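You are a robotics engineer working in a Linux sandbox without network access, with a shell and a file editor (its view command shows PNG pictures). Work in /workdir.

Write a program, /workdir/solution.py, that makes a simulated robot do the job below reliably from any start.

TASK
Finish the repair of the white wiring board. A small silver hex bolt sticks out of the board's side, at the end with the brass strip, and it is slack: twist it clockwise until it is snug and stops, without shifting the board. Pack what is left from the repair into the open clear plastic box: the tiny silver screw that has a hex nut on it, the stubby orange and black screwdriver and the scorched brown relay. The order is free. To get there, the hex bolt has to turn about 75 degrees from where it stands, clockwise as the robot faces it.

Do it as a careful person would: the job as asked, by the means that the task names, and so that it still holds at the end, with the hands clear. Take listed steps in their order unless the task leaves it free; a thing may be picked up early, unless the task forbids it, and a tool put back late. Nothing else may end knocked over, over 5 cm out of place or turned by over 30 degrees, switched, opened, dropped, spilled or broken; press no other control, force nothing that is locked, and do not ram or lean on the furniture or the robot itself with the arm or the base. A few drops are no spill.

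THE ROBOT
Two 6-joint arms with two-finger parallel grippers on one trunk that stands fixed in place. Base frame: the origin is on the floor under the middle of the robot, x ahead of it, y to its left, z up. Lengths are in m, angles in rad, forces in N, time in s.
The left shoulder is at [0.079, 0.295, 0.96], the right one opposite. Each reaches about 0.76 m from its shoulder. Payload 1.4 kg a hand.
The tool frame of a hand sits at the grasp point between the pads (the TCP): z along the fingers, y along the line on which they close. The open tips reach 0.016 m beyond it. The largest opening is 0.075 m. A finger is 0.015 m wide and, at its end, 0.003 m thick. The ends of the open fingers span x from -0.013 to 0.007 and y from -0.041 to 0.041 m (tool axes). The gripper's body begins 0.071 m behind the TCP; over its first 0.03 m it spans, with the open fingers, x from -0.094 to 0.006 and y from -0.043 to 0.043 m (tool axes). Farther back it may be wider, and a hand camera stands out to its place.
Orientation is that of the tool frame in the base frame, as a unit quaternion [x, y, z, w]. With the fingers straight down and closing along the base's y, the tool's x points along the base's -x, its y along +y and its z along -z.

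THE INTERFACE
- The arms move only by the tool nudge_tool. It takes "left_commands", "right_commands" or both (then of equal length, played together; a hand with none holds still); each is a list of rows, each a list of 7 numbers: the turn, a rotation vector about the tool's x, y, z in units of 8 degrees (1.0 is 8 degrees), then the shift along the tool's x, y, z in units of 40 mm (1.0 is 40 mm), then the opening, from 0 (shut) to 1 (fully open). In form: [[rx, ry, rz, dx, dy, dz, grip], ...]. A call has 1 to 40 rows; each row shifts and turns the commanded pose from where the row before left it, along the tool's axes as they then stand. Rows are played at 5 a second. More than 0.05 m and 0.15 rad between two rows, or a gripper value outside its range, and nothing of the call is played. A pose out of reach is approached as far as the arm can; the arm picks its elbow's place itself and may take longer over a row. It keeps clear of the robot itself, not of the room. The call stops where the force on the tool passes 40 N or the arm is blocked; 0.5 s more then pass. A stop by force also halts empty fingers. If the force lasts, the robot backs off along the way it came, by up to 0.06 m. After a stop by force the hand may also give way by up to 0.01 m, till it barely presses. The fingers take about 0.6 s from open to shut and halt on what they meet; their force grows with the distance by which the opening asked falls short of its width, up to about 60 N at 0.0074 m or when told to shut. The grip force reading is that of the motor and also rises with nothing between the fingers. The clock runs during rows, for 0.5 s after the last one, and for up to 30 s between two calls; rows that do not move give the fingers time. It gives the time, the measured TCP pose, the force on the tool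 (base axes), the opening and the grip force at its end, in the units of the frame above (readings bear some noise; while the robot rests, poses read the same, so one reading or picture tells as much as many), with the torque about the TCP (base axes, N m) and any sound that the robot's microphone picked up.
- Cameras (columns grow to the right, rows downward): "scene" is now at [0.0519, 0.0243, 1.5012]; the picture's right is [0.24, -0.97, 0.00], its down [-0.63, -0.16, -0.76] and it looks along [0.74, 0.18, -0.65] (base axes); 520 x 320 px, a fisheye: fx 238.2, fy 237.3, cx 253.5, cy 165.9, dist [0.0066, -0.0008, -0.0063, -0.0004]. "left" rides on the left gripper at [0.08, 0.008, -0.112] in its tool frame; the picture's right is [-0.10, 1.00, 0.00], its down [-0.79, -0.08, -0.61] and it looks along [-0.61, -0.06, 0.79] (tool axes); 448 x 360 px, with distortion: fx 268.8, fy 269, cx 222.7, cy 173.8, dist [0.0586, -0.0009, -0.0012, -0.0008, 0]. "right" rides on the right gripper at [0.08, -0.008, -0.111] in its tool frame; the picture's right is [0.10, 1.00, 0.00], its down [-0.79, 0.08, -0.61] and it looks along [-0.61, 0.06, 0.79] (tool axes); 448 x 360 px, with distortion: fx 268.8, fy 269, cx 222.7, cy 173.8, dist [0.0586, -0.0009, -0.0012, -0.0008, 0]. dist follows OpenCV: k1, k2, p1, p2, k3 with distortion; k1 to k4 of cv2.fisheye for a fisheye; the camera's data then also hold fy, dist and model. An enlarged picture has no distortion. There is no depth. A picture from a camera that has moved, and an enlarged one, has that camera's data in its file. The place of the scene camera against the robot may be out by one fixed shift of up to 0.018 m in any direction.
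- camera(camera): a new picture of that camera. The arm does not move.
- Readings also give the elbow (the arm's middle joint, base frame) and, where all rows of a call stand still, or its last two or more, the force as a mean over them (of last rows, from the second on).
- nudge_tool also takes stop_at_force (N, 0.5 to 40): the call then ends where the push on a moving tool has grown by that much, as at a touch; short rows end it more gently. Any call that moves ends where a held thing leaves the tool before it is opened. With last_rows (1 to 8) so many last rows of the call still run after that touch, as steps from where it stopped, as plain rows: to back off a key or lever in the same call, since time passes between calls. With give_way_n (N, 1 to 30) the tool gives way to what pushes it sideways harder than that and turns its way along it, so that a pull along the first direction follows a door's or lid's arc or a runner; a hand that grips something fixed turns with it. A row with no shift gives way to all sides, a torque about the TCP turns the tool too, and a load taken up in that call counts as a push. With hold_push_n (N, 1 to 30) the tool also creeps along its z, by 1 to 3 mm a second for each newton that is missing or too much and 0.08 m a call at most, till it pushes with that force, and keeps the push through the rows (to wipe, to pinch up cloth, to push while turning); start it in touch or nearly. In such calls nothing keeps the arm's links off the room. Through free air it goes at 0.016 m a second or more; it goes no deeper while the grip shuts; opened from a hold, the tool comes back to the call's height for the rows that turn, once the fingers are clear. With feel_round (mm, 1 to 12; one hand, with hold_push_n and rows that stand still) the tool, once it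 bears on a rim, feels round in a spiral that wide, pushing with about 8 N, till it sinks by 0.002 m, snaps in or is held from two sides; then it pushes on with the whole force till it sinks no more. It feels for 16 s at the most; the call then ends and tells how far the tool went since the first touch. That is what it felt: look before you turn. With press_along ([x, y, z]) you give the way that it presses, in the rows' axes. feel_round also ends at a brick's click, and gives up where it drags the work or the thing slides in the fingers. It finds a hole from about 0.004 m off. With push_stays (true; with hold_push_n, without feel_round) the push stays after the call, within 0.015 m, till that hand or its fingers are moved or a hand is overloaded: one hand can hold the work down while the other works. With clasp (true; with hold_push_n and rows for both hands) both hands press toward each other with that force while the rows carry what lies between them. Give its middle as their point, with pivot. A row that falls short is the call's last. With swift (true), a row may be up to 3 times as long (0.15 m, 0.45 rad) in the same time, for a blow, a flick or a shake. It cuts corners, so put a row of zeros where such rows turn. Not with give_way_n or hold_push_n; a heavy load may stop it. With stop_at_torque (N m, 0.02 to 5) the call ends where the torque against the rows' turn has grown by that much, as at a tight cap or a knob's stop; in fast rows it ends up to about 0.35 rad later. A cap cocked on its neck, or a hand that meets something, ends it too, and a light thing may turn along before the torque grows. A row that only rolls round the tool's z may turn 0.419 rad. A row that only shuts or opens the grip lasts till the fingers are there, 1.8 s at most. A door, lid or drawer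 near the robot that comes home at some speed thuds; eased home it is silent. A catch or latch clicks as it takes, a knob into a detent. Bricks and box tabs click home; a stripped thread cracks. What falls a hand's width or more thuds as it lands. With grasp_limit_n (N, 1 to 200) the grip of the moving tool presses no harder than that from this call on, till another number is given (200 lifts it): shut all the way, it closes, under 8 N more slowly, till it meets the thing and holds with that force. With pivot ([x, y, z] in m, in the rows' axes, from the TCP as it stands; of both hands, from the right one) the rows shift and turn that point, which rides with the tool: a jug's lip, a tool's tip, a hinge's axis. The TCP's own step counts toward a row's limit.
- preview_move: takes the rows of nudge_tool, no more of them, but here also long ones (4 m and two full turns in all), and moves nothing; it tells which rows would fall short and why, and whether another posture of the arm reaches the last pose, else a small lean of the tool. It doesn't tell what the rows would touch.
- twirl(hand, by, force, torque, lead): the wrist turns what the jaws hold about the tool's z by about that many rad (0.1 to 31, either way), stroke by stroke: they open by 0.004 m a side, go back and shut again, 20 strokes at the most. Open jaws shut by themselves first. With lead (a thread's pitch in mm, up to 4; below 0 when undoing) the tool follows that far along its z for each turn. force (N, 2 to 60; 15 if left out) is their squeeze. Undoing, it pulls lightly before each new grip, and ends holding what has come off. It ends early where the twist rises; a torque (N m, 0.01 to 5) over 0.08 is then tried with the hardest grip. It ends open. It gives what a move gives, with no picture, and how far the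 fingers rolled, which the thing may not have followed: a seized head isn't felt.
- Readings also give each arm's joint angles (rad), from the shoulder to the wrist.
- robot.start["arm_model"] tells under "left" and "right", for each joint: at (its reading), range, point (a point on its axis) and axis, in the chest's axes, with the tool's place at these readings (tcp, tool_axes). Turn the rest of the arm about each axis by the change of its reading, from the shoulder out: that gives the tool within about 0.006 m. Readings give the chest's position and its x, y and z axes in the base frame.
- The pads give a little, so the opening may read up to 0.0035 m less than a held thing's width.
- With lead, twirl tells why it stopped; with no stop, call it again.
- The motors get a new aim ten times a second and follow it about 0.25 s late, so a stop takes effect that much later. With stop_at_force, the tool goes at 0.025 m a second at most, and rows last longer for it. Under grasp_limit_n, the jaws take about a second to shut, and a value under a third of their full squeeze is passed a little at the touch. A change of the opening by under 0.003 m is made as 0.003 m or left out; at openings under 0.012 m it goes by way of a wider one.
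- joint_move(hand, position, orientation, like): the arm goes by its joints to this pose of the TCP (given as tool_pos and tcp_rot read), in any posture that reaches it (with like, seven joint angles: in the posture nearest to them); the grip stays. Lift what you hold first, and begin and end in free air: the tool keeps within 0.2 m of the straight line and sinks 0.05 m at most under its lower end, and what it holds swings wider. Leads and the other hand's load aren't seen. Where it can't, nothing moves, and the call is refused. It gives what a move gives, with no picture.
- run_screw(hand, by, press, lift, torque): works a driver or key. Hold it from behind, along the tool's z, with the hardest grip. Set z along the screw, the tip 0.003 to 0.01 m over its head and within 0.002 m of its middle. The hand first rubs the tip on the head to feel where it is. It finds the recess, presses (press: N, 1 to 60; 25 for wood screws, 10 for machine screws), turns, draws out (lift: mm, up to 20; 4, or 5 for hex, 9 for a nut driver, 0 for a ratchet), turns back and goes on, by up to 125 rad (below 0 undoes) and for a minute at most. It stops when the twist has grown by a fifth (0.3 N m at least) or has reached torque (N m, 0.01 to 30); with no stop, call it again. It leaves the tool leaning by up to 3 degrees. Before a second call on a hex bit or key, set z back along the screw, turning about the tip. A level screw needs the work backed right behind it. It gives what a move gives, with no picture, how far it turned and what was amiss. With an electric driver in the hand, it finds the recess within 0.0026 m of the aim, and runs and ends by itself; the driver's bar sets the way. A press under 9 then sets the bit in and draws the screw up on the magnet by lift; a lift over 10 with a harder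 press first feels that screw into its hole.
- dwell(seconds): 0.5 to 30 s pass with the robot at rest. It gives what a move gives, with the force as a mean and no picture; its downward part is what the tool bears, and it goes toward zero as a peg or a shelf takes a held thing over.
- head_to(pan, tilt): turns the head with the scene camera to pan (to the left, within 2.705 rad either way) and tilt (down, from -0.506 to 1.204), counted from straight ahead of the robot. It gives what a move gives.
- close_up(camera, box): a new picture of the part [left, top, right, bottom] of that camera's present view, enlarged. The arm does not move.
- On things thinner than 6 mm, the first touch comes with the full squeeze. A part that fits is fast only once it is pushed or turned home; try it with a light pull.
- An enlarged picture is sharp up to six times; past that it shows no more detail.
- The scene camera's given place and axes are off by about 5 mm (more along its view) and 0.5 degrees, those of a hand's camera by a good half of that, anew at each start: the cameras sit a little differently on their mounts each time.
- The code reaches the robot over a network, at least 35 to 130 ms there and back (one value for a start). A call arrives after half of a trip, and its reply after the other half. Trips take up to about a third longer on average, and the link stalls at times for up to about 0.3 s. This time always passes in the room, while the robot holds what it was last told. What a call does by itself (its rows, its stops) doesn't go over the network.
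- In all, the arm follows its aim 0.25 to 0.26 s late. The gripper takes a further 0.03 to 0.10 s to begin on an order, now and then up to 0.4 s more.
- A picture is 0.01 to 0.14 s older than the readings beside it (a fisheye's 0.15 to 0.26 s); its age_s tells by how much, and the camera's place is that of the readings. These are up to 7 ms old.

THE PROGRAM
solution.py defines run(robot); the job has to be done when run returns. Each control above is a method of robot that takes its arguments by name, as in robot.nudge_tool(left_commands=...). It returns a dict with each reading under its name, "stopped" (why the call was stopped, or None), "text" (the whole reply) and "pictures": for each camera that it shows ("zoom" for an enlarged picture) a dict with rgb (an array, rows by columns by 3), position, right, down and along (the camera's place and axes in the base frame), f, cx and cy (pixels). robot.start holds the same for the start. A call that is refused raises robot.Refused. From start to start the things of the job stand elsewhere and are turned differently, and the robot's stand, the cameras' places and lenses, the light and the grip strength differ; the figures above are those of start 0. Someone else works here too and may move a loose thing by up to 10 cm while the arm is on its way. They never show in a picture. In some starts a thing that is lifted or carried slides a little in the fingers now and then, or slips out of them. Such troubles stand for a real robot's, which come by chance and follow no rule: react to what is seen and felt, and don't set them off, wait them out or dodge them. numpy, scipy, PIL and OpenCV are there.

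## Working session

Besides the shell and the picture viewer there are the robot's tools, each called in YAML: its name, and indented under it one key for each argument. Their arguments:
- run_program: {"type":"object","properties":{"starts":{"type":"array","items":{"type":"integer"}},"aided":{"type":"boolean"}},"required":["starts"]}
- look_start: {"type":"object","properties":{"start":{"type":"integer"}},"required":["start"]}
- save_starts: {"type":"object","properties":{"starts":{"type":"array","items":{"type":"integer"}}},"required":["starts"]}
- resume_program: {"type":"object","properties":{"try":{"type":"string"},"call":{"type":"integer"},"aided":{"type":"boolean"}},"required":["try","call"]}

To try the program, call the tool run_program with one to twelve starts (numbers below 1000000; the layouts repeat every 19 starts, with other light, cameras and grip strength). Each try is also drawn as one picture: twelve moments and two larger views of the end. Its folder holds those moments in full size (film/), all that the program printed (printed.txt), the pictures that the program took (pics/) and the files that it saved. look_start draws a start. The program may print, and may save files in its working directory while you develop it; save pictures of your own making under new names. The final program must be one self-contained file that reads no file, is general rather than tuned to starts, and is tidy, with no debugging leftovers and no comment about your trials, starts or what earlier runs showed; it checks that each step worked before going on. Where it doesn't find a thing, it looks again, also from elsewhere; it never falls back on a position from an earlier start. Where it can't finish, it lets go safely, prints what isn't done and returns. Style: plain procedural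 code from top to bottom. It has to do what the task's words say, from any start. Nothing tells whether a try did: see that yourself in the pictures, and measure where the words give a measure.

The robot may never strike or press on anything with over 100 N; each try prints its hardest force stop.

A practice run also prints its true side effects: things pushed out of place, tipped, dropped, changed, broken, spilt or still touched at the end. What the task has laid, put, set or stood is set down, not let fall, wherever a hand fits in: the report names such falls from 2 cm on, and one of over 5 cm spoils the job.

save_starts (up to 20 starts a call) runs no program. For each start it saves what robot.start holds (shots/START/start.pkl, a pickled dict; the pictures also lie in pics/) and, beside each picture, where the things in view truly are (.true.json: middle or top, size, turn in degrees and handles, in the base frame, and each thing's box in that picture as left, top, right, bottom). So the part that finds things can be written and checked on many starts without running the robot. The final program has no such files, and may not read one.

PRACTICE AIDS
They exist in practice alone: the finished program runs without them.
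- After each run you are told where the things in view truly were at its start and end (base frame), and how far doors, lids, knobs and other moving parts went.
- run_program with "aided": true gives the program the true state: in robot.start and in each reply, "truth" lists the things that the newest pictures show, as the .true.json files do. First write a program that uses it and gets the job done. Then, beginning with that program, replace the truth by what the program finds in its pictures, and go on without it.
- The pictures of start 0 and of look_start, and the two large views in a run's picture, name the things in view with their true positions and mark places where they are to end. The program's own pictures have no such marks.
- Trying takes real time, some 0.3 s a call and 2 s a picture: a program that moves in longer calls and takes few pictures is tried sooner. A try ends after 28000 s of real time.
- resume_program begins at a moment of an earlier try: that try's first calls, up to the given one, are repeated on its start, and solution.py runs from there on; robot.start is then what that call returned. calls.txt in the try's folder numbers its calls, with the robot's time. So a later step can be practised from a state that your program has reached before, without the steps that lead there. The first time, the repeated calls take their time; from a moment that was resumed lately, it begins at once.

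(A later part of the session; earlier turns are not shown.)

```bash
cd /workdir && cat p6_pack.py p6b_do.py
```

```text
# ---------------------------------------------------------------- planning a grasp and a release

# The point to grip, how far inside the pads' edges it has to lie, the quarter turns at which the fingers may
# close, how far off these and how far off level they may be, the widths that show that the thing is held, the
# squeeze, and the likeness in a hand's picture from which the thing counts as there and as clearly seen.
GRIPS = {"screwdriver": {"point": (-0.001, 0, 0.0165), "margin": 0.008, "quarters": (0, 2), "skew": 0.2,
                         "slope": 0.45, "widths": (0.02, 0.042), "force": 60, "there": 0.38, "clear": 0.62},
         "relay": {"point": (0, 0, 0.012), "margin": 0.005, "quarters": (0, 1, 2, 3), "skew": 0.2, "slope": 0.2,
                   "widths": (0.017, 0.048), "force": 25, "there": 0.1, "clear": 0.55},
         "screw": {"point": (0, 0, 0.01), "margin": 0.005, "quarters": (0,), "skew": 3.2, "slope": 0.15,
                   "widths": (0.0015, 0.017), "force": 15, "there": 0.2, "clear": 0.25}}
SLACK, RELEASE_GAP = 0.018, 0.007
HIGH, LOW = 0.08, 0.035


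def hand_points(opening):
    """Finger points for each of several openings."""
    points = finger_points(0.0)
    return points + np.sign(points) * [0, 0.5, 0] * np.asarray(opening)[..., None, None]


def grasp_of(name, thing, rows):
    """Tool poses round a thing, its points in the tool once the fingers have shut, and its width between them."""
    quarter, skew, pitch, slope, x, z = rows.T
    yaw = thing["place"][2] + quarter * np.pi / 2
    axes = attitude(yaw + skew, pitch, slope)
    points = np.vstack([part[::len(part) // 19 * 2 + 1] for part, _ in thing["shape"]]) - GRIPS[name]["point"]
    arms = points @ turn(-thing["place"][2] * UP)
    across = (arms @ axes)[..., 1]
    load = arms @ (axes if name == "screw" else attitude(yaw, pitch, slope)) + np.c_[x, 0 * x, z][:, None]
    load[..., 1] -= (load[..., 1].max(1) + load[..., 1].min(1))[:, None] / 2
    middle = np.c_[-x, (across.max(1) + across.min(1)) / 2, -z]
    pos = laid(np.array([GRIPS[name]["point"]]), thing["place"][None])[0] + (axes @ middle[..., None])[..., 0]
    return pos, axes, load, np.ptp(across, axis=1)


def hover_over(job, pos, axes, lift, floor=TABLE):
    """A place above the given one from which the hand's camera has a good view down."""
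    eye = pos + axes @ job["eye"]["left"]["pos"]
    return pos + UP * np.maximum(lift, floor + 0.075 + 0.55 * lift - eye[..., 2])[..., None]


def grasp_cost(job, name, rows):
    grip, thing = GRIPS[name], job["things"][name]
    pos, axes, _, width = grasp_of(name, thing, rows)
    _, skew, pitch, slope, x, z = rows.T
    blocks, high = known_blocks(job, name), hover_over(job, pos, axes, HIGH)
    fingers = placed(hand_points(width + SLACK), pos, axes)
    total = 3 * shortfall(fingers[..., 2].min(1) - TABLE, 0.005)
    total += 2 * shortfall(room_distance(job, "left", fingers, blocks[1:]), 0.012)
    total += sum(3 * shortfall(gap, grip["margin"]) for gap in (0.006 - x, TIP - z, (x + 0.02 - z) / 1.4))
    for at, room in ((pos, 0.02), ((pos + high) / 2, 0.03), (high, 0.035)):
        gap = room_distance(job, "left", placed(body_points("left"), at, axes), blocks)
        total += shortfall(gap, room) + 3 * shortfall(gap, room / 2) + arm_cost(job, "left", at, axes) / 2
        total += 0.7 * behind_plate(job, "left", at + axes @ job["eye"]["left"]["pos"], pos)
    return total + 0.25 * pitch ** 2 + 0.3 * (slope / grip["slope"]) ** 2 + 0.3 * (skew / grip["skew"]) ** 2


def release_of(job, load, grip_axes, rows):
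    """Tool poses that hold a load just above a spot of the box's floor, turned and tilted from how it lay."""
    x, y, gap, angle, nod, lean = rows.T
    centre, yaw = job["box"]
    level = np.arctan2(-grip_axes[..., 0, 1], grip_axes[..., 1, 1])
    axes = attitude(yaw + angle, nod, lean) @ DOWNWARD @ turn(-level[..., None] * UP) @ grip_axes
    pos = centre + np.c_[x, y, BOX_BOTTOM + gap] @ turn(-yaw * UP)
    return pos - UP * (load @ np.swapaxes(axes, -1, -2))[..., 2].min(-1)[..., None], axes


def release_cost(job, name, load, grip_axes, rows):
    pos, axes = release_of(job, load, grip_axes, rows)
    x, y, gap, _, nod, lean = rows.T
    fingers = placed(hand_points(np.ptp(load[..., 1], axis=-1) + RELEASE_GAP), pos, axes)
    carried, body = placed(load, pos, axes), placed(body_points("left"), pos, axes)
    inside = np.concatenate([fingers, carried], 1)
    walls = pit_distance(job, inside).min(1)
    total = 2 * shortfall(walls, 0.012) + 3 * shortfall(walls, 0.005)
    total += 3 * shortfall(fingers[..., 2].min(1) - TABLE - BOX_BOTTOM, 0.006)
    walls = np.maximum(pit_distance(job, body), block_distance(body, box_block(job))).min(1)
    total += 2 * shortfall(walls, 0.014)
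    blocks = [block for block in known_blocks(job, name) if block_distance(block[0], box_block(job)) > 0]
    total += 2 * shortfall(room_distance(job, "left", body, blocks), 0.025)
    for thing in job["packed"].values():
        room = np.min([block_distance(inside, block) for block in blocks_of(out_of_box(job, thing))], 0).min(1)
        total += 0.3 * shortfall(room, 0.012) + 0.4 * shortfall(room, 0.004)
    total += arm_cost(job, "left", pos, axes) + arm_cost(job, "left", over_box(job, load, pos, axes), axes)
    lowest = (load @ np.swapaxes(grip_axes, -1, -2))[..., 2]
    fall = carried[..., 2].mean(1) - TABLE - BOX_BOTTOM - lowest.mean(-1) + lowest.min(-1)
    total += 0.15 * (fall / 0.008) ** 2 + 0.15 * (nod ** 2 + lean ** 2)
    return total + (0.0 if job["packed"] else 0.6 * shortfall(np.abs(x), 0.05))


def over_box(job, load, pos, axes):
    """The place above a release at which the load and the fingers are well clear of the rim."""
    lowest = np.minimum(placed(load, pos, axes)[..., 2].min(-1), pos[..., 2] - TIP)
    return hover_over(job, pos + UP * (TABLE + BOX_HEIGHT + 0.025 - lowest)[..., None], axes, 0.0, TABLE + BOX_HEIGHT)


def out_of_box(job, thing):
    """A thing whose place is kept relative to the box, with its place on the table."""
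    centre, yaw = job["box"]
    return {**thing, "place": np.append(centre[:2], yaw) + turn(yaw * UP) @ thing["place"]}


def into_box(job, thing):
    """A thing with its place counted from the box's."""
    centre, yaw = job["box"]
    return {**thing, "place": (thing["place"] - np.append(centre[:2], yaw)) @ turn(yaw * UP)}


def release_bounds(job):
    centre, yaw = job["box"]
    toward = centre - shoulder("left")
    ahead = np.arctan2(toward[1], toward[0]) - yaw
    return [(-0.06, 0.06), (-0.025, 0.025), (0.003, 0.03), (ahead - 2.2, ahead + 2.2), (-0.9, 0.9), (-0.6, 0.6)]


def plan_grasp(job, name):
    """The grasp that suits both the thing's place and the box, and its cost."""
    grip, thing = GRIPS[name], job["things"][name]

    def cost(rows):
        _, axes, load, _ = grasp_of(name, thing, rows[:, :6])
        return grasp_cost(job, name, rows[:, :6]) + release_cost(job, name, load, axes, rows[:, 6:])

    plans = []
    for quarter in grip["quarters"]:
        bounds = [(quarter, quarter), (-grip["skew"], grip["skew"]), (-0.7, 1.0), (-grip["slope"], grip["slope"]),
                  (-0.014, 0.003), (-0.006, 0.013)]
        if search(lambda rows: grasp_cost(job, name, rows), *np.transpose(bounds), job["rng"], 600)[1] < 8:
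            plans.append(evolve(cost, bounds + release_bounds(job), job["rng"]))
    row, value = min(plans, key=lambda plan: plan[1], default=(np.zeros(12), np.inf))
    return row[None, :6], value


def plan_release(job, name, grip_axes):
    """Where and how to set the held thing down in the box."""
    load = job["load"]["left"]
    row, value = min((evolve(lambda rows: release_cost(job, name, load, grip_axes, rows), release_bounds(job),
                             job["rng"]) for _ in range(3)), key=lambda plan: plan[1])
    note('release plan', row * [1000, 1000, 1000, 57.3, 57.3, 57.3], value)
    if value > 15:
        raise Failed("the hand cannot set the %s down in the box" % name)
    return row[None]


# ---------------------------------------------------------------- packing

def look_down(job, doubt, height):
    """The left hand's view from above on a level plane, after measuring by the table where the hand is."""
    view = look(job, "left")
    return from_above(job, "left", locate(job, "left", view, doubt) or view, height)


def sight_thing(job, name, doubt, reach):
    """Checks in the hand's picture that a thing is within reach of its place; gives where and how clearly."""
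    thing, top = job["things"][name], look_down(job, doubt, TABLE + SCREW_HEAD)
    if name == "screw":
        near = np.linalg.norm(spots_of(top, TABLE + SCREW_HEAD)[..., :2] - thing["place"][:2], axis=-1) < reach
        found = find_screw(top, near, 0)
        place, likeness = (found["place"], found["likeness"]) if found else (thing["place"], 0.0)
    else:
        place, likeness = fit_shape(top, looks_of(top), thing["shape"], thing["place"], np.array([reach, reach, 0.3]),
                                    job["rng"], 900)
    note_sight(job, top, thing["shape"], place, likeness, thing["place"])
    shown = sample(top["seen"].astype(np.float32), project(top, laid(points_of(thing["shape"]), place[None]))).mean()
    if likeness < GRIPS[name]["there"] * shown:
        raise Failed("the %s is no longer where it was" % name)
    return place, likeness * (np.abs((place - thing["place"]) / [reach, reach, 0.3]).max() < 0.9)


def sight_box(job, whole):
    """Corrects the box's place by its rim: with the whole box in view, or from close above it."""
    (centre, yaw), top = job["box"], look_down(job, 0.01 if whole else 0.004, TABLE + BOX_HEIGHT)
    expected = np.append(centre[:2], yaw)
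    if whole:
        near = np.linalg.norm((spots_of(top, TABLE + BOX_HEIGHT) - centre)[..., :2], axis=-1) < 0.12
        place, likeness = find_box(top, near, job["rng"])
    else:
        place, likeness = fit_rim(top, [expected], np.array([0.007, 0.007, 0.02]), job["rng"])
    place[2] = wrapped(place[2], np.pi, yaw - np.pi / 2)
    note_sight(job, top, [(rim_points(0), 0)], place, likeness, expected)
    if likeness > 0.15 and np.abs((place - expected) / [0.02, 0.02, 0.2]).max() < 1:
        job["box"] = np.append(place[:2], TABLE), place[2]
    elif whole:
        raise Failed("the box is no longer where it was")


def lower(job, pos, axes):
    """Goes gently down to a true pose, eases off if something stops the hand, and gives the height that is left."""
    for _ in range(2):
        move(job, "left", pos, axes, tries=1, step=0.008)
        left = true_pose(job, "left")[0] - pos
        if np.linalg.norm(left) < 0.0025 or left[2] > 0.009:
            break
    if left[2] > 0.004:
        steer(job, "left", [read_pose(job, "left")], 0.008)
    return left[2]


def holds(job, name):
    low, high = GRIPS[name]["widths"]
    return job["opening"]["left"] == 0 and low < job["reply"]["left_grip_width"] < high


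def pick_up(job, name, row):
    """Goes down to a thing in two stages with a look at each, grips it and lifts it."""
    thing = job["things"][name]

    def pose(lift=None):
        pos, axes = (value[0] for value in grasp_of(name, thing, row)[:2])
        return pos if lift is None else hover_over(job, pos, axes, lift), axes

    opening, grip = grasp_of(name, thing, row)[3][0] + SLACK, GRIPS[name]
    set_opening(job, "left", max(opening, 0.055))
    outline = laid(np.vstack([points_of(thing["shape"]), cuboid(*[(-0.02, 0.02)] * 2, [0])]), thing["place"][None])[0]
    travel(job, "left", *plan_view(job, outline, np.ones(len(outline)), pose(HIGH))[:2])
    thing["place"], likeness = sight_thing(job, name, 0.012, 0.022)
    if likeness < grip["there"]:
        raise Failed("the %s does not show clearly" % name)
    travel(job, "left", *pose(LOW), step=0.02)
    try:
        place, likeness = sight_thing(job, name, 0.005, 0.01)
        if likeness > grip["clear"]:
            thing["place"] = place
        set_opening(job, "left", opening)
        pos, axes = pose()
        move(job, "left", pos + 0.025 * UP, axes, within=0.002, tries=2, step=0.012)
        if lower(job, pos, axes) > 0.009:
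            raise Failed("the fingers have met something beside the %s" % name)
        note_truth(job, name, *pose())
        set_opening(job, "left", 0.0, grasp_limit_n=grip["force"])
        note('grip', job["reply"]["left_grip_width"] * 1000)
        if not holds(job, name):
            set_opening(job, "left", opening)
            raise Failed("the fingers have missed the %s" % name)
        job["load"]["left"] = grasp_of(name, thing, row)[2][0]
        job["held"] = {**job["things"].pop(name), "name": name, "pose": pose()}
    finally:
        move(job, "left", *pose(HIGH), tries=1, step=0.015)


def let_go(job):
    """Opens the fingers just enough to be free of what they hold."""
    set_opening(job, "left", job["reply"]["left_grip_width"] + RELEASE_GAP + 0.002)
    job["robot"].dwell(seconds=0.5)
    job["load"]["left"], job["held"] = NO_LOAD, None


def put_in_box(job):
    """Carries the held thing over the box, looks at the rim, and sets the thing down on the box's floor."""
    held, load = job["held"], job["load"]["left"]
    name, (grip_pos, grip_axes) = held["name"], held["pose"]
    row = plan_release(job, name, grip_axes)

    def pose(above):
        pos, axes = (value[0] for value in release_of(job, load, grip_axes, row))
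        return over_box(job, load, pos, axes) if above else pos, axes

    rim = laid(rim_points(0.0), np.append(job["box"][0][:2], job["box"][1])[None])[0]
    travel(job, "left", *plan_view(job, rim, np.ones(len(rim)), pose(True))[:2], step=0.025)
    sight_box(job, True)
    travel(job, "left", *pose(True), step=0.02)
    sight_box(job, False)
    pos, axes = pose(False)
    try:
        move(job, "left", pos + UP * (BOX_HEIGHT + 0.01 - row[0, 2]), axes, within=0.002, step=0.012)
        if lower(job, pos + UP * 0.028, axes) > 0.008:
            raise Failed("the hand has met the rim of the box")
        lower(job, pos, axes)
        note_truth(job, name, pos, axes)
        if not holds(job, name):
            raise Failed("the %s has slipped from the fingers" % name)
        let_go(job)
        note_truth(job, name, pos, axes)
        along = axes @ grip_axes.T @ heading(held["place"][2])
        job["packed"][name] = into_box(job, {**held, "place": np.append(pos[:2], np.arctan2(along[1], along[0]))})
    finally:
        move(job, "left", *pose(True), tries=1, step=0.012)


def put_back(job):
    """Sets the held thing down where it was picked up."""
    pos, axes = job["held"]["pose"]
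    travel(job, "left", pos + UP * HIGH, axes)
    for height in (0.04, 0.02, 0.002):
        if lower(job, pos + UP * height, axes) > 0.006:
            break
    let_go(job)
    move(job, "left", pos + UP * HIGH, axes, tries=1)


def plan_view(job, spots, weights, liked=None):
    """A pose, if possible near a liked one, from which the left camera shows the spots; and how well it shows each."""
    eye, blocks = job["eye"]["left"], known_blocks(job)
    points = np.r_[finger_points(job["reply"]["left_grip_width"]), body_points("left"), job["load"]["left"]]
    free = blur(np.pad(~hidden(job, "left", posed(eye, *true_pose(job, "left")))[20:-20, 20:-20], 20), 10)

    def shown(pos, axes):
        at = (pos + axes @ eye["pos"])[:, None]
        distance = np.linalg.norm(spots - at, axis=-1)
        sharp = np.clip(((at - spots)[..., 2] / distance - 0.45) / 0.2, 0, 1) * np.clip(4 - distance / 0.09, 0, 1)
        return sample(free, project(eye, (spots - pos[:, None]) @ axes)) * sharp * ~behind_plate(job, "left", at, spots)

    def cost(rows):
        pos, axes = rows[:, :3], attitude(*rows[:, 3:].T)
        gap = room_distance(job, "left", placed(points, pos, axes), blocks)
        total = arm_cost(job, "left", pos, axes) + 4 * shortfall(gap, 0.04) - shown(pos, axes) @ weights / weights.sum()
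        if liked:
            total += 10 * ((pos - liked[0]) ** 2).sum(1) + 0.3 * ((axes - liked[1]) ** 2).sum((1, 2))
        return 1 + total

    x, y, _ = np.average(spots, 0, weights)
    bounds = [(x - 0.25, x + 0.25), (y - 0.25, y + 0.25), (TABLE + 0.06, TABLE + 0.24), (-2.8, 3.6), (-0.7, 1.0), (-0.6, 0.6)]
    row = min((evolve(cost, bounds, job["rng"]) for _ in range(3)), key=lambda plan: plan[1])[0]
    pos, axes = row[:3], attitude(*row[3:])
    note('view', row * [1000, 1000, 1000, 57.3, 57.3, 57.3], shown(pos[None], axes[None])[0] @ weights / weights.sum())
    return pos, axes, shown(pos[None], axes[None])[0]


def look_for(job, name):
    """Searches with the hand's camera: where the thing was lost, where the head cannot see, then all round."""
    spots = np.c_[np.mgrid[0.08:0.8:0.02, -0.3:0.85:0.02].reshape(2, -1).T]
    spots = np.insert(spots, 2, TABLE, 1)
    spots = spots[work_area(job, spots) & (np.linalg.norm(spots - job["box"][0], axis=1) < THINGS_RANGE)]
    near = np.exp(-(np.linalg.norm(spots - job["lost"].get(name, job["box"][0]), axis=1) / 0.13) ** 2)
    weights = (0.01 + near) * (0.01 + job["shaded"][map_cells(spots)] + 0.3 * (name in job["lost"]))
    set_opening(job, "left", FULL_OPENING)
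    for _ in range(6):
        pos, axes, shown = plan_view(job, spots, weights)
        weights *= 1 - 0.97 * shown
        travel(job, "left", pos, axes)
        top = look_down(job, 0.012, TABLE + SCREW_HEAD)
        thing = find_thing(job, top, name)
        note_sight(job, top, *((thing["shape"], thing["place"], thing["likeness"]) if thing else (None, None, 0)))
        if thing:
            return thing
    raise Failed("the %s is nowhere to be seen" % name)


def sort_things(job):
    """Books what was seen in the box as packed, and what was seen near it on the table as not packed."""
    for name, thing in list(job["things"].items()):
        gap = block_distance(np.append(thing["place"][:2], TABLE + 0.02), box_block(job))
        if gap < 0:
            job["packed"][name] = into_box(job, job["things"].pop(name))
        elif gap < 0.12:
            job["packed"].pop(name, None)
        elif name in job["packed"]:
            del job["things"][name]


def pick_next(job, names):
    """Picks up the first of these things that is easy to get at, or else the easiest."""
    if not any(name in job["things"] for name in names):
        job["things"][names[0]] = look_for(job, names[0])
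        sort_things(job)
    plans = {}
    for name in filter(job["things"].__contains__, names):
        plans[name] = plan_grasp(job, name)
        note('grasp plan', name, plans[name][0][0] * [1, 57.3, 57.3, 57.3, 1000, 1000], plans[name][1])
        if plans[name][1] < 3.5:
            break
    if plans:
        name = min(plans, key=lambda name: plans[name][1])
        job["tries"][name] += 1
        if plans[name][1] > 14:
            raise Failed("the hand cannot get at the %s" % name)
        pick_up(job, name, plans[name][0])


def pack_things(job):
    """Packs one thing after another, with a fresh survey before each and after the last."""
    for _ in range(16):
        try:
            park(job, "left")
            survey(job)
            sort_things(job)
            names = [name for name in SHAPES if name not in job["packed"] and job["tries"][name] < 5]
            if not job["held"] and not names:
                break
            if not job["held"]:
                pick_next(job, sorted(names, key=lambda name: job["tries"][name] // 2))
            if job["held"]:
                put_in_box(job)
        except Failed as trouble:
            print("Trying again, as", trouble)
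            if job["held"] and not holds(job, job["held"]["name"]):
                job["lost"][job["held"]["name"]] = true_pose(job, "left")[0] * [1, 1, 0] + TABLE * UP
                job["load"]["left"], job["held"] = NO_LOAD, None
    if job["held"]:
        put_back(job)
    park(job, "left")
```

```bash
cd /workdir && cat p5_see.py p5b_things.py
```

```text
# ---------------------------------------------------------------- the table and the board

BOARD_SIZE = np.array([0.4, 0.25])


def level_view(eye, corner, shape, height=TABLE):
    """A camera that looks straight down from the eye and shows a level plane cell by cell, x down and y across."""
    return {"pos": eye, "axes": np.array([[0.0, 1, 0], [1, 0, 0], [0, 0, -1]]), "f": (eye[2] - height) / MAP_CELL,
            "centre": (eye[:2] - corner)[::-1] / MAP_CELL, "rgb": np.zeros((*shape, 3), np.float32),
            "seen": np.zeros(shape, bool)}


def warp(image, view, onto):
    """An image of one view as another from the same place would show it."""
    def matrix(v):
        return np.array([[v["f"], 0, v["centre"][0]], [0, v["f"], v["centre"][1]], [0, 0, 1]]) @ v["axes"].T
    return cv2.warpPerspective(image.astype(np.float32), matrix(onto) @ np.linalg.inv(matrix(view)),
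                               onto["seen"].shape[::-1])


def evened(top):
    """The view with the light evened out, so that the dark table top is a grey of brightness one all over."""
    rgb, seen = top["rgb"][::6, ::6], top["seen"][::6, ::6]
    grey, light = rgb.mean(2), np.log(rgb + 0.5)
    dull = seen & (np.ptp(rgb, axis=2) < 0.35 * grey + 4) & (grey > 6)
    usual = np.median(light[dull & (grey < 1.6 * np.percentile(grey[dull], 35))], axis=0)
    level = np.zeros_like(light)
    for _ in range(4):
        weight = (dull & (np.abs((light - usual - level).mean(2)) < 0.4))[..., None].repeat(3, 2)
        level = blur(weight * (light - usual), 9) / (blur(weight, 9) + 0.01)
    return {**top, "rgb": top["rgb"] / cv2.resize(np.exp(usual + level), top["seen"].shape[::-1])}


def stitch(views):
    """One view from above out of several from the same place, with the table at a brightness of one."""
    top = level_view(views[0]["pos"], MAP_CORNER, MAP_SHAPE)
    for view in views:
        rgb, seen = warp(view["rgb"], view, top), warp(np.ones(view["rgb"].shape[:2]), view, top) > 0.999
        both = seen & top["seen"] & (np.abs(rgb.mean(2) - 70) < 55)
        gain = np.median(top["rgb"][both].sum(1) / rgb[both].sum(1)) if both.sum() > 300 else 1.0
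        top["rgb"][seen & ~top["seen"]] = gain * rgb[seen & ~top["seen"]]
        top["seen"] |= seen
    return evened(top)


def hues(rgb):
    """How warm each pixel is, and where between red (0) and yellow (1)."""
    red, green, blue = np.moveaxis(blur(rgb, 0.8), -1, 0)
    return (red - blue) / (red + blue + 0.3), (green - blue) / np.maximum(red - blue, 0.05)


def laid(points, places):
    """Points of a thing for rows of places (x, y, yaw) on the table."""
    return placed(points, np.insert(places[:, :2], 2, TABLE, 1), turn(places[:, 2:3] * UP))


def find_board(top, rng):
    """The board's place (its bolt's x and y, its yaw), and how far off the camera's height is by its size."""
    near, left = BOARD_SIDE, BOARD_LEFT
    far, right = near + BOARD_SIZE[0], left - BOARD_SIZE[1]
    flat, across = along_outline(np.array([[near, left], [near, right], [far, right], [far, left], [near, left]]), 25)
    edge, outward = np.insert(flat, 2, BOARD_THICKNESS, 1), np.insert(across, 2, 0.0, 1)
    brass = np.linspace([0.04, 0.0, 0.03], [0.04, -0.21, 0.03], 10)
    rail = np.linspace([0.09, -0.045, 0.04], [0.26, -0.045, 0.04], 8)
    light = np.log(top["rgb"] + 0.3)
    warmth, hue = hues(top["rgb"])
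    pale = (light[..., 2] > 1.0) & (warmth < 0.03)
    yellow = (warmth > 0.15) & (hue > 0.5) & grow(pale, 21)
    parts = [(blur(pale, 5), (edge - 0.009 * outward)[::2]), (blur(yellow, 5), brass),
             (blur(top["seen"] & (light[..., 2] < 0.7), 5), np.r_[(edge + 0.018 * outward)[25::3], rail])]

    def rough(places):
        return -sum(sample(image, project(top, laid(points, places))).mean(1) for image, points in parts)

    place, value = min((search(rough, [0.2, -0.5, yaw - 0.4], [0.8, 0.4, yaw + 0.4], rng, 9000)
                        for yaw in np.linspace(-1.2, 1.2, 5)), key=lambda found: found[1])
    note('board', -value)
    if value > -1.6:
        raise Failed("the wiring board is not in the picture")
    facing = ((top["pos"] - laid(edge, place[None])[0]) * (outward @ turn(place[2] * UP).T)).sum(1) > 0
    edge[facing, 2] = 0.0
    image = blur(light[..., 2] + 1.5 * (light[..., 2] - light[..., 0]), 1.0)

    def fine(rows):
        inner, outer = (sample(image, project(top, laid(edge + gap * outward, rows) - rows[:, 3:, None] * UP))
                        for gap in (-0.001, 0.001))
        return -np.tanh(inner - outer).mean(1)

    span = np.array([0.012, 0.012, 0.03, 0.035])
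    best = search(fine, np.append(place, 0) - span, np.append(place, 0) + span, rng, 9000, 10)[0]
    return best[:3], best[3]


def standing_out(top):
    """Where something other than the bare table shows, and where the gaps between its slats do."""
    light = np.log(blur(top["rgb"].mean(2), 0.7) + 0.15)
    ground = cv2.medianBlur(np.clip(60 * light + 120, 0, 255).astype(np.uint8), 15) / 60 - 2
    tint = np.ptp(cv2.medianBlur(top["rgb"], 5), axis=2) / np.exp(light)
    things = cv2.morphologyEx(((light > 0.95) | ((tint > 0.45) & (light > -0.3))).astype(np.uint8), cv2.MORPH_OPEN,
                              disc(7)) > 0
    return things, (np.abs(light - ground) > 0.3) & ~grow(things | ~top["seen"], 13)


# ---------------------------------------------------------------- where a hand truly is

def hidden(job, hand, view):
    """The part of a hand camera's picture that shows the gripper, what it holds, or the robot's plate."""
    pos, axes = true_pose(job, hand)
    fingers = finger_points(job["reply"][hand + "_grip_width"] + 0.0)
    inner = fingers * [1, 0, 1] + np.sign(fingers) * [0, 1, 0] * job["reply"][hand + "_grip_width"] / 2
    solids = [np.r_[fingers, inner][np.r_[fingers, inner][:, 1] * side > 0] for side in (-1, 1)]
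    solids += [np.array([[x, y, z] for x in (-0.1, 0.006) for y in (-0.075, 0.075) for z in (-0.058, -0.12)]),
               job["load"][hand]]
    mask = np.zeros(view["rgb"].shape[:2], np.uint8)
    for solid in filter(len, solids):
        cv2.fillConvexPoly(mask, cv2.convexHull(project(view, placed(solid, pos, axes)).astype(np.int32)), 1)
    return grow(mask, 13)


def from_above(job, hand, view, height=TABLE):
    """A hand camera's picture turned to look straight down, without the parts that don't show the table."""
    reach = min(2.6 * (view["pos"][2] - height), 0.42)
    top = level_view(view["pos"], view["pos"][:2] - reach, (int(2 * reach / MAP_CELL),) * 2, height)
    cells = spots_of(top, height) - view["pos"]
    top["seen"] = ((warp(~hidden(job, hand, view), view, top) > 0.999) & (cells @ view["axes"][:, 2] > 0.02)
                   & (np.linalg.norm(cells[..., :2], axis=-1) < reach))
    top["seen"] &= ~behind_plate(job, hand, view["pos"], cells + view["pos"])
    top["rgb"] = warp(view["rgb"], view, top)
    return evened(top)


def behind_plate(job, hand, eye, points):
    """Whether the robot's plate lies between an eye and points below it."""
    centre, _, half = PLATE
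    shift = job["error"][hand][0]
    covered = False
    for level in (centre[2] + half[2], centre[2] - half[2]):
        part = (eye[..., 2:] - level - shift[2]) / (eye - points)[..., 2:]
        crossing = (eye + part * (points - eye) - shift)[..., :2]
        covered = covered | ((np.abs(crossing) < half[:2] + 0.012).all(-1) & (part[..., 0] > 0))
    return covered


def locate(job, hand, view, doubt):
    """Sets the hand's error so that the table's gaps in its picture lie on those of the map; gives the view."""
    top = from_above(job, hand, view)
    spots = spots_of(top)[standing_out(top)[1]][::3]
    spots = spots[job["bare"][map_cells(spots)]]
    if len(spots) < 100:
        return None
    spots = job["rng"].choice(spots, 500)
    hub = spots.mean(0)
    (pos, axes), (read, read_axes) = true_pose(job, hand), read_pose(job, hand)

    def moved(changes, point):
        return hub + changes[:, :3] + turn(changes[:, 3:]) @ (point - hub)

    def cost(changes, lines, count):
        eye, way = moved(changes, view["pos"])[:, None], (spots[:count] - view["pos"]) @ turn(-changes[:, 3:])
        cells = ((eye + way * (TABLE - eye[..., 2:]) / way[..., 2:])[..., :2] - MAP_CORNER) / MAP_CELL
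        jump = (((moved(changes, pos) - pos) / doubt) ** 2).sum(1)
        twist = turn_vector(turn(changes[:, 3:]) @ axes @ read_axes.T)
        return 0.01 * (jump + (twist ** 2).sum(1) / 0.07 ** 2) - sample(lines, cells[..., ::-1]).mean(1)

    span = np.r_[np.full(3, 2 * doubt + 0.005), 0.14, 0.14, 0.12]
    found = []
    for _ in range(3):
        best = search(lambda changes: cost(changes, job["lines"][0], 150), -span, span, job["rng"], 7000)[0]
        near = np.array([0.006, 0.006, 0.005, 0.03, 0.03, 0.02])
        found.append(search(lambda changes: cost(changes, job["lines"][1], 500), best - near, best + near,
                            job["rng"], 1800, 12))
    best, value = min(found, key=lambda one: one[1])
    note('locate', np.array([-v for _, v in found]) * 100, (moved(best[None], pos)[0] - read) * 1000,
         np.degrees(turn_vector(turn(best[3:]) @ axes @ read_axes.T)))
    if value > -0.3:
        return None
    job["error"][hand] = moved(best[None], pos)[0] - read, read_axes.T @ turn(best[3:]) @ axes
    return {**view, "pos": moved(best[None], view["pos"])[0], "axes": turn(best[3:]) @ view["axes"]}


# ---------------------------------------------------------------- finding the things

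def lathed(height, *profile):
    """Points on a round body that lies along x, from its radii at places along it."""
    angles = np.linspace(0, 2 * np.pi, 14, endpoint=False)
    return np.array([[x, radius * np.cos(a), height + radius * np.sin(a)] for x, radius in profile for a in angles])


def cuboid(xs, ys, zs):
    return np.array([[x, y, z] for x in xs for y in ys for z in zs])


def relay_shape(width, height):
    return [(cuboid((-0.0175, 0, 0.0175), (-width / 2, 0, width / 2), (0, height)), (0, 1, 0, 0)),
            (cuboid((0.0175, 0.0245), (0.003 - width / 2, width / 2 - 0.003), (0.003, height - 0.003)),
             (0, -0.3, 0.85, 0))]


# Each way that a thing can rest, as convex parts with how orange, brown, shiny and grey they look.
SHAPES = {
    "screwdriver": [[(lathed(0.0165, (-0.022, 0.011), (-0.0195, 0.0155), (-0.014, 0.017)), (1, 0, 0, 0)),
                     (lathed(0.0165, (-0.014, 0.017), (-0.003, 0.0175), (0.018, 0.0125)), (-0.3, -0.1, 0, 0.3)),
                     (lathed(0.0165, (0.018, 0.0125), (0.025, 0.0145), (0.03, 0.012)), (1, 0, 0, 0)),
                     (lathed(0.0165, (0.03, 0.003), (0.054, 0.003)), (0, 0, 1.5, 0)),
                     (lathed(0.0165, (0.054, 0.003), (0.073, 0.001)), (0, 0, 0, 0))]],
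    "relay": [relay_shape(0.028, 0.022), relay_shape(0.022, 0.028),
              [(cuboid((-0.014, 0, 0.014), (-0.011, 0.011), (0, 0.038)), (0, 1, 0, 0))]],
    "screw": [[(lathed(0.0, (0.0, 0.0055), (0.014, 0.0055))[:, ::-1], (0, 0, 1, 0))]]}
SCREW_HEAD = 0.012


def points_of(shape):
    return np.vstack([points for points, _ in shape])


def thin_light(rgb, size):
    """By how much, in the logarithm, things narrower than the size are lighter than their surroundings."""
    return cv2.morphologyEx(np.log(blur(rgb[..., 2], 0.6) + 0.4), cv2.MORPH_TOPHAT, disc(size))


def looks_of(top):
    """How orange, brown, shiny and grey each cell looks, from -1 to 1; zero where it is not seen."""
    warmth, hue = hues(top["rgb"])
    light = np.log(top["rgb"][..., :2].sum(2) + 0.1)
    glare = np.clip((np.log(top["rgb"][..., 2] + 0.1) - 0.1) / 0.5, 0, 1)
    warm = np.minimum((warmth - 0.2 + 0.15 * glare) / 0.08, (0.3 - np.abs(hue - 0.34)) / 0.06)
    shiny = np.minimum(cv2.dilate(thin_light(top["rgb"], 13), disc(3)) / 0.2 - 1, (0.15 - warmth) / 0.08)
    brown = np.maximum(np.minimum(warm, (1.7 - light) / 0.2), glare * (warmth < 0.25) - 1)
    orange = np.maximum(np.minimum(warm, (light - 0.8) / 0.3), glare - 1)
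    looks = np.dstack([orange, brown, shiny, (0.17 - np.abs(warmth)) / 0.08])
    return (np.clip(looks, -1, 1) * top["seen"][..., None]).astype(np.float32)


def paint(canvas, outlines, shape, order):
    """Draws a thing's parts from far to near, inside a margin that must not look like it."""
    margin = -0.4 * np.max([look for _, look in shape], 0) * [1, 1, 0, 0]
    hulls = [cv2.convexHull(outline) for outline in outlines]
    cv2.polylines(canvas, hulls, True, margin.tolist(), 7, shift=4)
    for i in order:
        cv2.fillConvexPoly(canvas, hulls[i], shape[i][1], shift=4)


def fit_shape(top, looks, shape, guess, span, rng, count):
    """The place near a guess where a thing's painted likeness fits the picture best, and how well."""
    corners = project(top, laid(points_of(shape), guess + span * cuboid((-1, 1), (-1, 1), np.linspace(-1, 1, 9))))
    low, high = corners.min((0, 1)).astype(int) - 6, corners.max((0, 1)).astype(int) + 6
    patch = cv2.warpAffine(looks, np.c_[np.eye(2), -low], tuple((high - low).tolist()))
    middles = np.array([points.mean(0) for points, _ in shape])

    def cost(places):
        outlines = [((project(top, laid(points, places)) - low) * 16).astype(np.int32) for points, _ in shape]
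        orders = np.argsort(-np.linalg.norm(laid(middles, places) - top["pos"], axis=-1))
        values = []
        for order, *parts in zip(orders, *outlines):
            canvas = np.zeros_like(patch)
            paint(canvas, parts, shape, order)
            values.append(-np.vdot(canvas, patch) / cv2.norm(canvas, cv2.NORM_L1))
        return np.array(values)

    place, value = search(cost, guess - span, guess + span, rng, count, 9)
    return place, -value


def find_solid(top, name, area, rng):
    """The screwdriver or the relay among the warm patches of an area that are not part of something blue."""
    looks, shapes = looks_of(top), SHAPES[name]
    blue = ~grow(hues(top["rgb"])[0] > -0.28, 9)
    patches = (blur(looks[..., int(name == "relay")], 1.5) > 0.3) & area & (ndimage.distance_transform_edt(~blue) > 40)
    _, _, stats, middles = cv2.connectedComponentsWithStats(patches.astype(np.uint8))
    spots = on_level(top, middles[1:][stats[1:, 4] > (250 if name == "relay" else 100)], TABLE + 0.018)
    anchors = [points[:, 0].mean() for points, look in shapes[0] if max(look[:2]) > 0]
    rough = [fit_shape(top, looks, shapes[0], spot * [1, 1, 0] - anchor * heading(yaw) + yaw * UP,
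                       np.array([0.009, 0.009, 0.45]), rng, 48)
             for spot in spots for anchor in anchors for yaw in np.arange(8) * np.pi / 4]
    rough = [place for place, likeness in sorted(rough, key=lambda fit: -fit[1]) if likeness > 0.25]
    guesses = rough[:3] if name == "screwdriver" else [place + k * np.pi / 2 * UP for place in rough[:1] for k in range(4)]
    found = [(shape, *fit_shape(top, looks, shape, guess, np.array([0.008, 0.008, 0.3]), rng, 300))
             for shape in shapes for guess in guesses]
    shape, place, likeness = max(found, key=lambda one: one[2] + 0.04 * (one[0] is shapes[0]), default=(None, None, 0))
    note(name, np.array([f[2] for f in found]) * 100)
    return {"shape": shape, "place": place, "likeness": likeness} if likeness > 0.42 else None


def find_screw(top, area, alone):
    """The screw, as a small light disc with an edge all round that, if asked for, stands alone on the dark table."""
    light = np.log(blur(top["rgb"].min(2), 0.6) + 0.3)

    def shifted(by):
        return cv2.warpAffine(light, np.c_[np.eye(2), by[:2]], light.shape[::-1])

    edges = np.sort([shifted(4.2 * heading(a)) - shifted(7.5 * heading(a)) for a in np.arange(16) * np.pi / 8], 0)
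    inside = ndimage.distance_transform_edt(np.pad(top["seen"], 1))[1:-1, 1:-1] > 9.5
    score = blur(edges[:8].mean(0), 0.7) * (area & inside)
    if alone:
        even = cv2.medianBlur(np.clip(50 * np.log(top["rgb"] + 0.3) + 100, 0, 255).astype(np.uint8), 7) / 50 - 2
        ring = cv2.circle(np.zeros((33, 33), np.uint8), (16, 16), 13, 1, 5)
        around = cv2.dilate(np.where(top["seen"], even.mean(2), 0), ring)
        score *= blur(even.min(2), 2.5) - around - np.maximum(around - 0.9, 0) > alone
    row, column = np.unravel_index(score.argmax(), score.shape)
    note('screw', score.max(), (score * (cv2.circle(np.ones(score.shape), (int(column), int(row)), 20, 0, -1))).max())
    place = np.append(on_level(top, np.array([column, row]), TABLE + SCREW_HEAD)[:2], 0)
    return {"shape": SHAPES["screw"][0], "place": place, "likeness": score.max()} if score.max() > 0.2 else None


def rim_points(margin):
    """Points round the rim of the box, moved outward by the margin."""
    angles = (np.arange(24) + 0.5) * np.pi / 12
    outward = np.c_[np.cos(angles), np.sin(angles)]
    corners = np.sign(outward) * (BOX_HALF - BOX_CORNER) + outward * (BOX_CORNER + margin)
    ring = np.r_[corners, corners[:1]]
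    length = np.r_[0, np.cumsum(np.linalg.norm(np.diff(ring, axis=0), axis=1))]
    flat = np.array([np.interp(np.linspace(0, length[-1], 70, endpoint=False), length, values) for values in ring.T])
    return np.insert(flat.T, 2, BOX_HEIGHT, 1)


def fit_rim(top, guesses, span, rng):
    """The place near one of the guesses where a thin light rim shows best with the table behind it, and how well."""
    light = np.log(blur(top["rgb"].mean(2), 0.7) + 0.3)
    layers = np.dstack([light, colourless(top)]).astype(np.float32)
    rings = [rim_points(margin) for margin in (-0.01, -0.004, -0.0015, 0.0025)]

    def cost(places, guess):
        inner, first, second, outer = (sample(layers, project(top, laid(ring, places))) for ring in rings)
        ridge = np.maximum(first, second)[..., 0] - np.maximum(inner, outer)[..., 0]
        edge, shown = second[..., 0] - outer[..., 0], second[..., 1] * outer[..., 1]
        fit = ((np.tanh(ridge / 0.12) + np.tanh(edge / 0.3)) * shown).mean(1) / 2
        haze = np.percentile(np.where(inner[..., 1] > 0.5, inner[..., 0], 0.5), 35, axis=1)
        return np.maximum(np.abs(haze - 0.5) - 0.3, 0) + 0.015 * (((places - guess) / span) ** 2).sum(1) - fit

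    place, value = min((search(lambda places: cost(places, guess), guess - span, guess + span, rng, 700)
                        for guess in guesses), key=lambda one: one[1], default=(None, 0.0))
    return place, -value


def colourless(top):
    rgb = blur(top["rgb"], 1.0)
    return ~grow(~top["seen"] | (np.ptp(rgb, axis=2) > 0.35 * rgb.mean(2) + 0.1), 5)


def find_box(top, area, rng):
    """The place of the clear box in an area of a view from above, and how well its rim fits there."""
    rim = blur(np.tanh(thin_light(top["rgb"], 11) / 0.15) * colourless(top), 2.0)[::3, ::3]
    level, yaws, scores = TABLE + BOX_HEIGHT, np.arange(0, np.pi, 0.07), []
    scale = top["f"] / (top["pos"][2] - level) / 3
    for yaw in yaws:
        pattern = np.zeros((81, 81), np.float32)
        for margin, weight in ((-0.012, -0.5), (-0.002, 1.0), (0.007, -0.7)):
            cells = np.round(40 + scale * rim_points(margin) @ turn(-yaw * UP)).astype(int)
            pattern[cells[:, 0], cells[:, 1]] = weight
        scores.append(np.where(area[::3, ::3], cv2.filter2D(rim, -1, pattern), -99))
    best = np.max(scores, 0)
    peaks = np.argwhere((best == cv2.dilate(best, disc(11))) & (best > -99))
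    peaks = peaks[np.argsort(-best[tuple(peaks.T)])[:12]]
    guesses = np.c_[on_level(top, 3.0 * peaks[:, ::-1], level)[:, :2], yaws[np.argmax(scores, 0)[tuple(peaks.T)]]]
    return fit_rim(top, guesses, np.array([0.007, 0.007, 0.08]), rng)


# ---------------------------------------------------------------- the survey

HEAD_AIMS = [(0.3, 0.98), (0.1, 0.9), (0.55, 1.05)]
THINGS_RANGE = 0.42


def spots_of(top, height=TABLE):
    """Where each cell of a view from above lies on a level plane."""
    return on_level(top, np.moveaxis(np.indices(top["seen"].shape)[::-1], 0, -1), height)


def covered(top, solids):
    """The cells of a view that convex solids hide."""
    mask = np.zeros(top["seen"].shape, np.uint8)
    for solid in solids:
        cv2.fillConvexPoly(mask, cv2.convexHull(project(top, solid).astype(np.int32)), 1)
    return mask > 0


def corners_of(block):
    centre, yaw, half = block
    return centre + (half * cuboid((-1, 1), (-1, 1), (-1, 1))) @ turn(-yaw * UP)


def work_area(job, spots):
    """The part of the table beside the board that the left hand can get at."""
    head, yaw = job["board"]
    beside = ((spots - head) @ turn(yaw * UP))[..., :2].min(-1) > 0.03
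    return beside & (np.linalg.norm((spots - shoulder("left"))[..., :2], axis=-1) < 0.78)


def find_thing(job, top, name):
    """One of the three things in a view from above, near the box and leaving out what the others hide."""
    others = [block for other, thing in job["things"].items() if other != name for block in blocks_of(thing)]
    top = {**top, "seen": top["seen"] & ~covered(top, map(corners_of, others))}
    spots = spots_of(top)
    area = work_area(job, spots) & (np.linalg.norm(spots - job["box"][0], axis=-1) < THINGS_RANGE)
    if name != "screw":
        return find_solid(top, name, area, job["rng"])
    area &= ~covered(top, map(corners_of, board_blocks(job)[1:] + [box_block(job)]))
    return find_screw(top, area, 0.22 if top["pos"][2] > TABLE + 0.4 else 0.1)


def map_table(job):
    """The table from above with the board's and the box's places, turning the head elsewhere if need be."""
    for pan, tilt in HEAD_AIMS:
        if job["head"] != (pan, tilt):
            job["robot"].head_to(pan=pan, tilt=tilt)
            job["head"] = pan, tilt
        views = [take(job, "scene", (x, y), 100) for y in (110, 200) for x in (130, 220, 310, 400)]
        try:
            if "eye lift" not in job:
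                job["eye lift"] = find_board(stitch(views), job["rng"])[1]
            top = stitch([{**view, "pos": view["pos"] + job["eye lift"] * UP} for view in views])
            place = find_board(top, job["rng"])[0]
        except Failed:
            continue
        job["board"] = np.append(place[:2], TABLE + BOARD_THICKNESS / 2), place[2]
        place, likeness = find_box(top, work_area(job, spots_of(top)), job["rng"])
        note('survey', job["eye lift"] * 1000, np.r_[job["board"][0][:2] * 1000, np.degrees(job["board"][1])], 'box', place * [1000, 1000, 57.3], likeness)
        if likeness > 0.4:
            yaw = wrapped(place[2], np.pi, job["box"][1] - np.pi / 2) if "box" in job else place[2]
            job["box"] = np.append(place[:2], TABLE), yaw
            return top
    raise Failed("the head's camera does not show both the wiring board and the clear box")


def survey(job):
    """Finds the board, the box, the things and all else that is on the table."""
    top = map_table(job)
    job["things"] = {}
    for name in SHAPES:
        thing = None if job["held"] and job["held"]["name"] == name else find_thing(job, top, name)
        if thing:
            job["things"][name] = thing
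    note('things', *[x for n, t in job["things"].items() for x in (n, t["place"] * [1000, 1000, 57.3], t["likeness"])])
    note_survey(job, top)
    spots = spots_of(top)
    shaded = behind_plate(job, "left", top["pos"], spots) | ~top["seen"]
    known = covered(top, map(corners_of, known_blocks(job)[1:]))
    table = block_distance(spots - 0.02 * UP, board_blocks(job)[0]) < -0.01
    things, lines = standing_out(top)
    things &= table & ~grow(known, 21) & ~grow(shaded, 31)
    job["clutter"] = MAP_CELL * (ndimage.distance_transform_edt(~things) - ndimage.distance_transform_edt(things))
    job["bare"] = table & ~grow(known | shaded | things, 9)
    job["lines"] = [blur(lines & job["bare"], 4.5) * 3.2, blur(lines & job["bare"], 1.3) * 1.25]
    job["shaded"] = shaded
```

```bash
cd /workdir && for r in 014_start1 014_start14 014_start9 014_start16; do echo == $r; ls runs/$r | head -30 | tr '\n' ' '; echo; done; cat runs/014_start14/printed.txt
```

```text
== 014_start1
calls.txt film film.png log.pkl moves.pkl pics printed.txt shots.jpg solution.py survey104.jpg survey137.jpg survey146.jpg survey207.jpg survey23.jpg survey46.jpg survey71.jpg tops.pkl 
== 014_start14
calls.txt film film.png log.pkl moves.pkl pics printed.txt shots.jpg solution.py survey116.jpg survey125.jpg survey190.jpg survey23.jpg survey53.jpg survey86.jpg tops.pkl 
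== 014_start9
calls.txt film film.png log.pkl moves.pkl pics printed.txt shots.jpg solution.py survey118.jpg survey127.jpg survey188.jpg survey23.jpg survey55.jpg survey87.jpg tops.pkl 
== 014_start16
calls.txt film film.png log.pkl moves.pkl pics printed.txt shots.jpg solution.py survey101.jpg survey134.jpg survey168.jpg survey177.jpg survey23.jpg survey244.jpg survey58.jpg survey80.jpg tops.pkl 
survey 1.05 [329 170  52] box [334 427 133] 0.55
things screwdriver [206 631 341] 0.74 relay [303 661 308] 0.83 screw [211 499   0] 0.77
grasp plan screwdriver [ 0  0 15 -1 -2  8] 0.3
locate [87 87 87] [ 6 -3 -5] [-1 -1 -1]
 saw 0.69 [-1  1  4]
locate [92 92 92] [ 7 -4 -4] [-1 -1 -1]
 saw 0.68 [-1  1  0]
  at [-0.5  0.2  1. ] [-0. -0.  0.] [0.2, -0.6, 1.9] 0.0521 #31
grip 34.9
release plan [  42    3   10 -180  -15   -2] 0.26
 saw 0.38 [-6 -2  0]
locate [92 92 92] [ 7 -3  0] [ 0  0 -1]
 saw 0.45 [4 5 0]
  at [-0.3 -0.7 -0. ] [-0. -0. -0.] [-1.4, -0.8, 3.0] 0.0349 #41
  at [-1.7 -1.4 -2.1] [-0.  0.  0.] [-0.8, -0.6, 1.1] 0.0439 #43
survey 1.05 [329 171  52] box [332 425 133] 0.62
things screwdriver [300 456 297] 0.56 relay [303 661 307] 0.83 screw [211 499   0] 0.78
grasp plan relay [ 1  0 19  0  1 11] 0.1
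locate [81 81 81] [ 5 -4 -1] [-1  0 -1]
 saw 0.65 [0 0 0]
locate [84 84 84] [ 5 -5 -1] [-1  0 -1]
 saw 0.83 [0 1 0]
  at [-0.4 -1.7 -1. ] [-0. -0.  0.] [0.8, 0.7, -2.0] 0.0598 #63
grip 41.4
release plan [-26   0   3 -94   5   0] 0.07
locate [88 88 88] [ 8 -3  0] [1 0 0]
 saw 0.39 [0 1 0]
locate [89 89 89] [ 7 -2  0] [1 0 0]
 saw 0.25 [-1  1  0]
  at [2.3 1.8 3.9] [ 0. -1.  0.] [-3.3, -2.0, 9.9] 0.0414 #74
  at [2.7 1.6 4.4] [ 0. -0.  0.] [-0.5, -0.6, 1.0] 0.0504 #76
survey 1.05 [329 171  52] box [332 426 133] 0.66
things screwdriver [308 461 288] 0.58 screw [211 499   0] 0.78
grasp plan screw [ 0 95  7  0  1 11] 0.65
locate [90 90 90] [ 6 -5  1] [ 0  0 -1]
 saw 0.82 [1 0 0]
locate [90 90 90] [ 5 -4  0] [ 0  0 -1]
 saw 0.59 [0 1 0]
  at [-0.4 -0.5 -0.7] [-0. -0. -0.] [-0.8, 0.4, 1.7] 0.0283 #94
grip 9.0
release plan [   3   -9    6 -181    4    7] 0.37
locate [81 81 81] [ 6 -4  1] [0 1 0]
 saw 0.73 [-1  2 -2]
locate [88 88 88] [ 7 -3  1] [ 0  0 -1]
 saw 0.48 [-1  3  0]
  at [-0.3 -0.2 -1.3] [-0. -0.  0.] [-0.7, -0.5, 1.8] 0.009 #104
  at [-0.2  0.5 -1.7] [-0. -0.  0.] [0.7, -0.6, 2.0] 0.0181 #106
survey 1.05 [329 171  52] box [332 426 133] 0.61
things screwdriver [309 462 297] 0.65
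survey 1.05 [329 171  52] box [332 426 133] 0.61
things screwdriver [307 462 298] 0.65
swing plan [ 44 -24  10] 0.01
bolt seen [-3 -4 -2] 0.55
sw 10 fl 46 st 0 gain 0.0 sum 0.0 off [ 2.5  0.6 -0. ]
sw -15 fl 46 st 0 gain 0.1 sum 0.1 off [-0.5 -3.1 13.9]
sw -14 fl 45 st 0 gain 0.0 sum 0.2 off [ 3.  -0.7  2. ]
sw 2 fl 1 st 16 gain 15.8 sum 15.9 off [1.1 0.  0.2]
sw 17 fl 15 st 16 gain 14.0 sum 29.9 off [-1.  -2.3 -2.9]
sw 31 fl 30 st 16 gain 14.0 sum 43.9 off [-1.8  2.4 -4.3]
sw 30 fl 30 st 0 gain 0.1 sum 43.9 off [-1.7 -1.8 -3.1]
sw 46 fl 46 st 16 gain 15.8 sum 59.8 off [-0.7  0.6 -1.1]
sw -15 fl 44 st 0 gain -1.8 sum 58.0 off [ 2.5 -1.6 15.6]
sw -16 fl 45 st 0 gain 0.8 sum 58.8 off [1.  0.4 4.5]
sw -15 fl 45 st 0 gain 0.7 sum 59.5 off [-0.6 -0.6 -1.1]
sw 1 fl 0 st 16 gain 14.8 sum 74.3 off [ 2.2 -0.1  0.4]
sw 7 fl 2 st 7 gain 1.9 sum 76.2 off [-0.5 -0.5 -1.9]
survey 1.05 [330 166  52] box [332 426 133] 0.61
things screwdriver [308 462 297] 0.65
The bolt is snug and the three things are in the box.
real s 957 {'nudge': 838, 'close': 47, 'head_': 2, 'dwell': 6}
```

View /workdir/runs/014_start14/film.png

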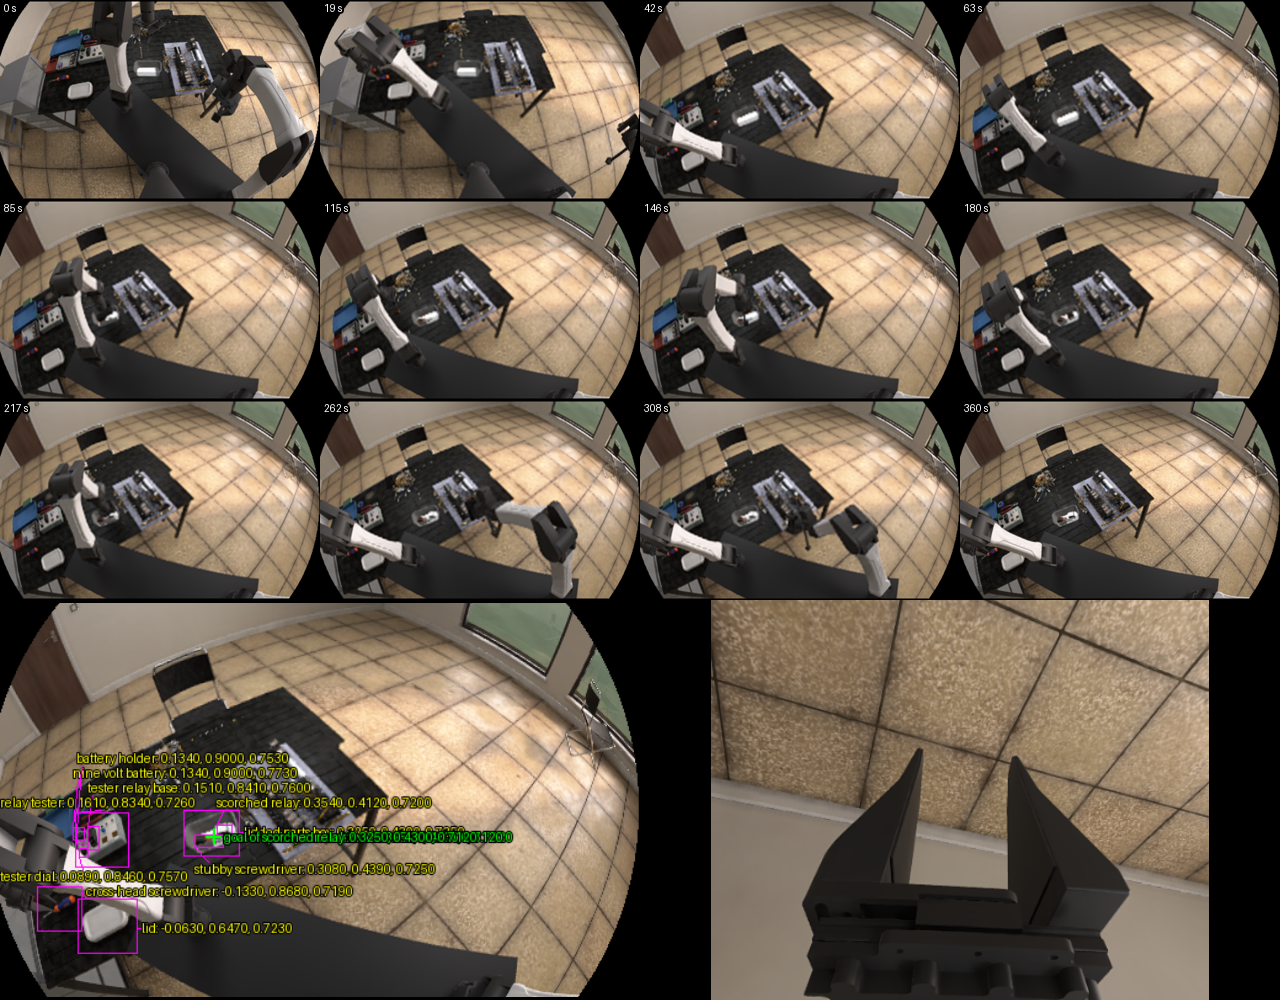

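View /workdir/runs/014_start9/shots.jpg

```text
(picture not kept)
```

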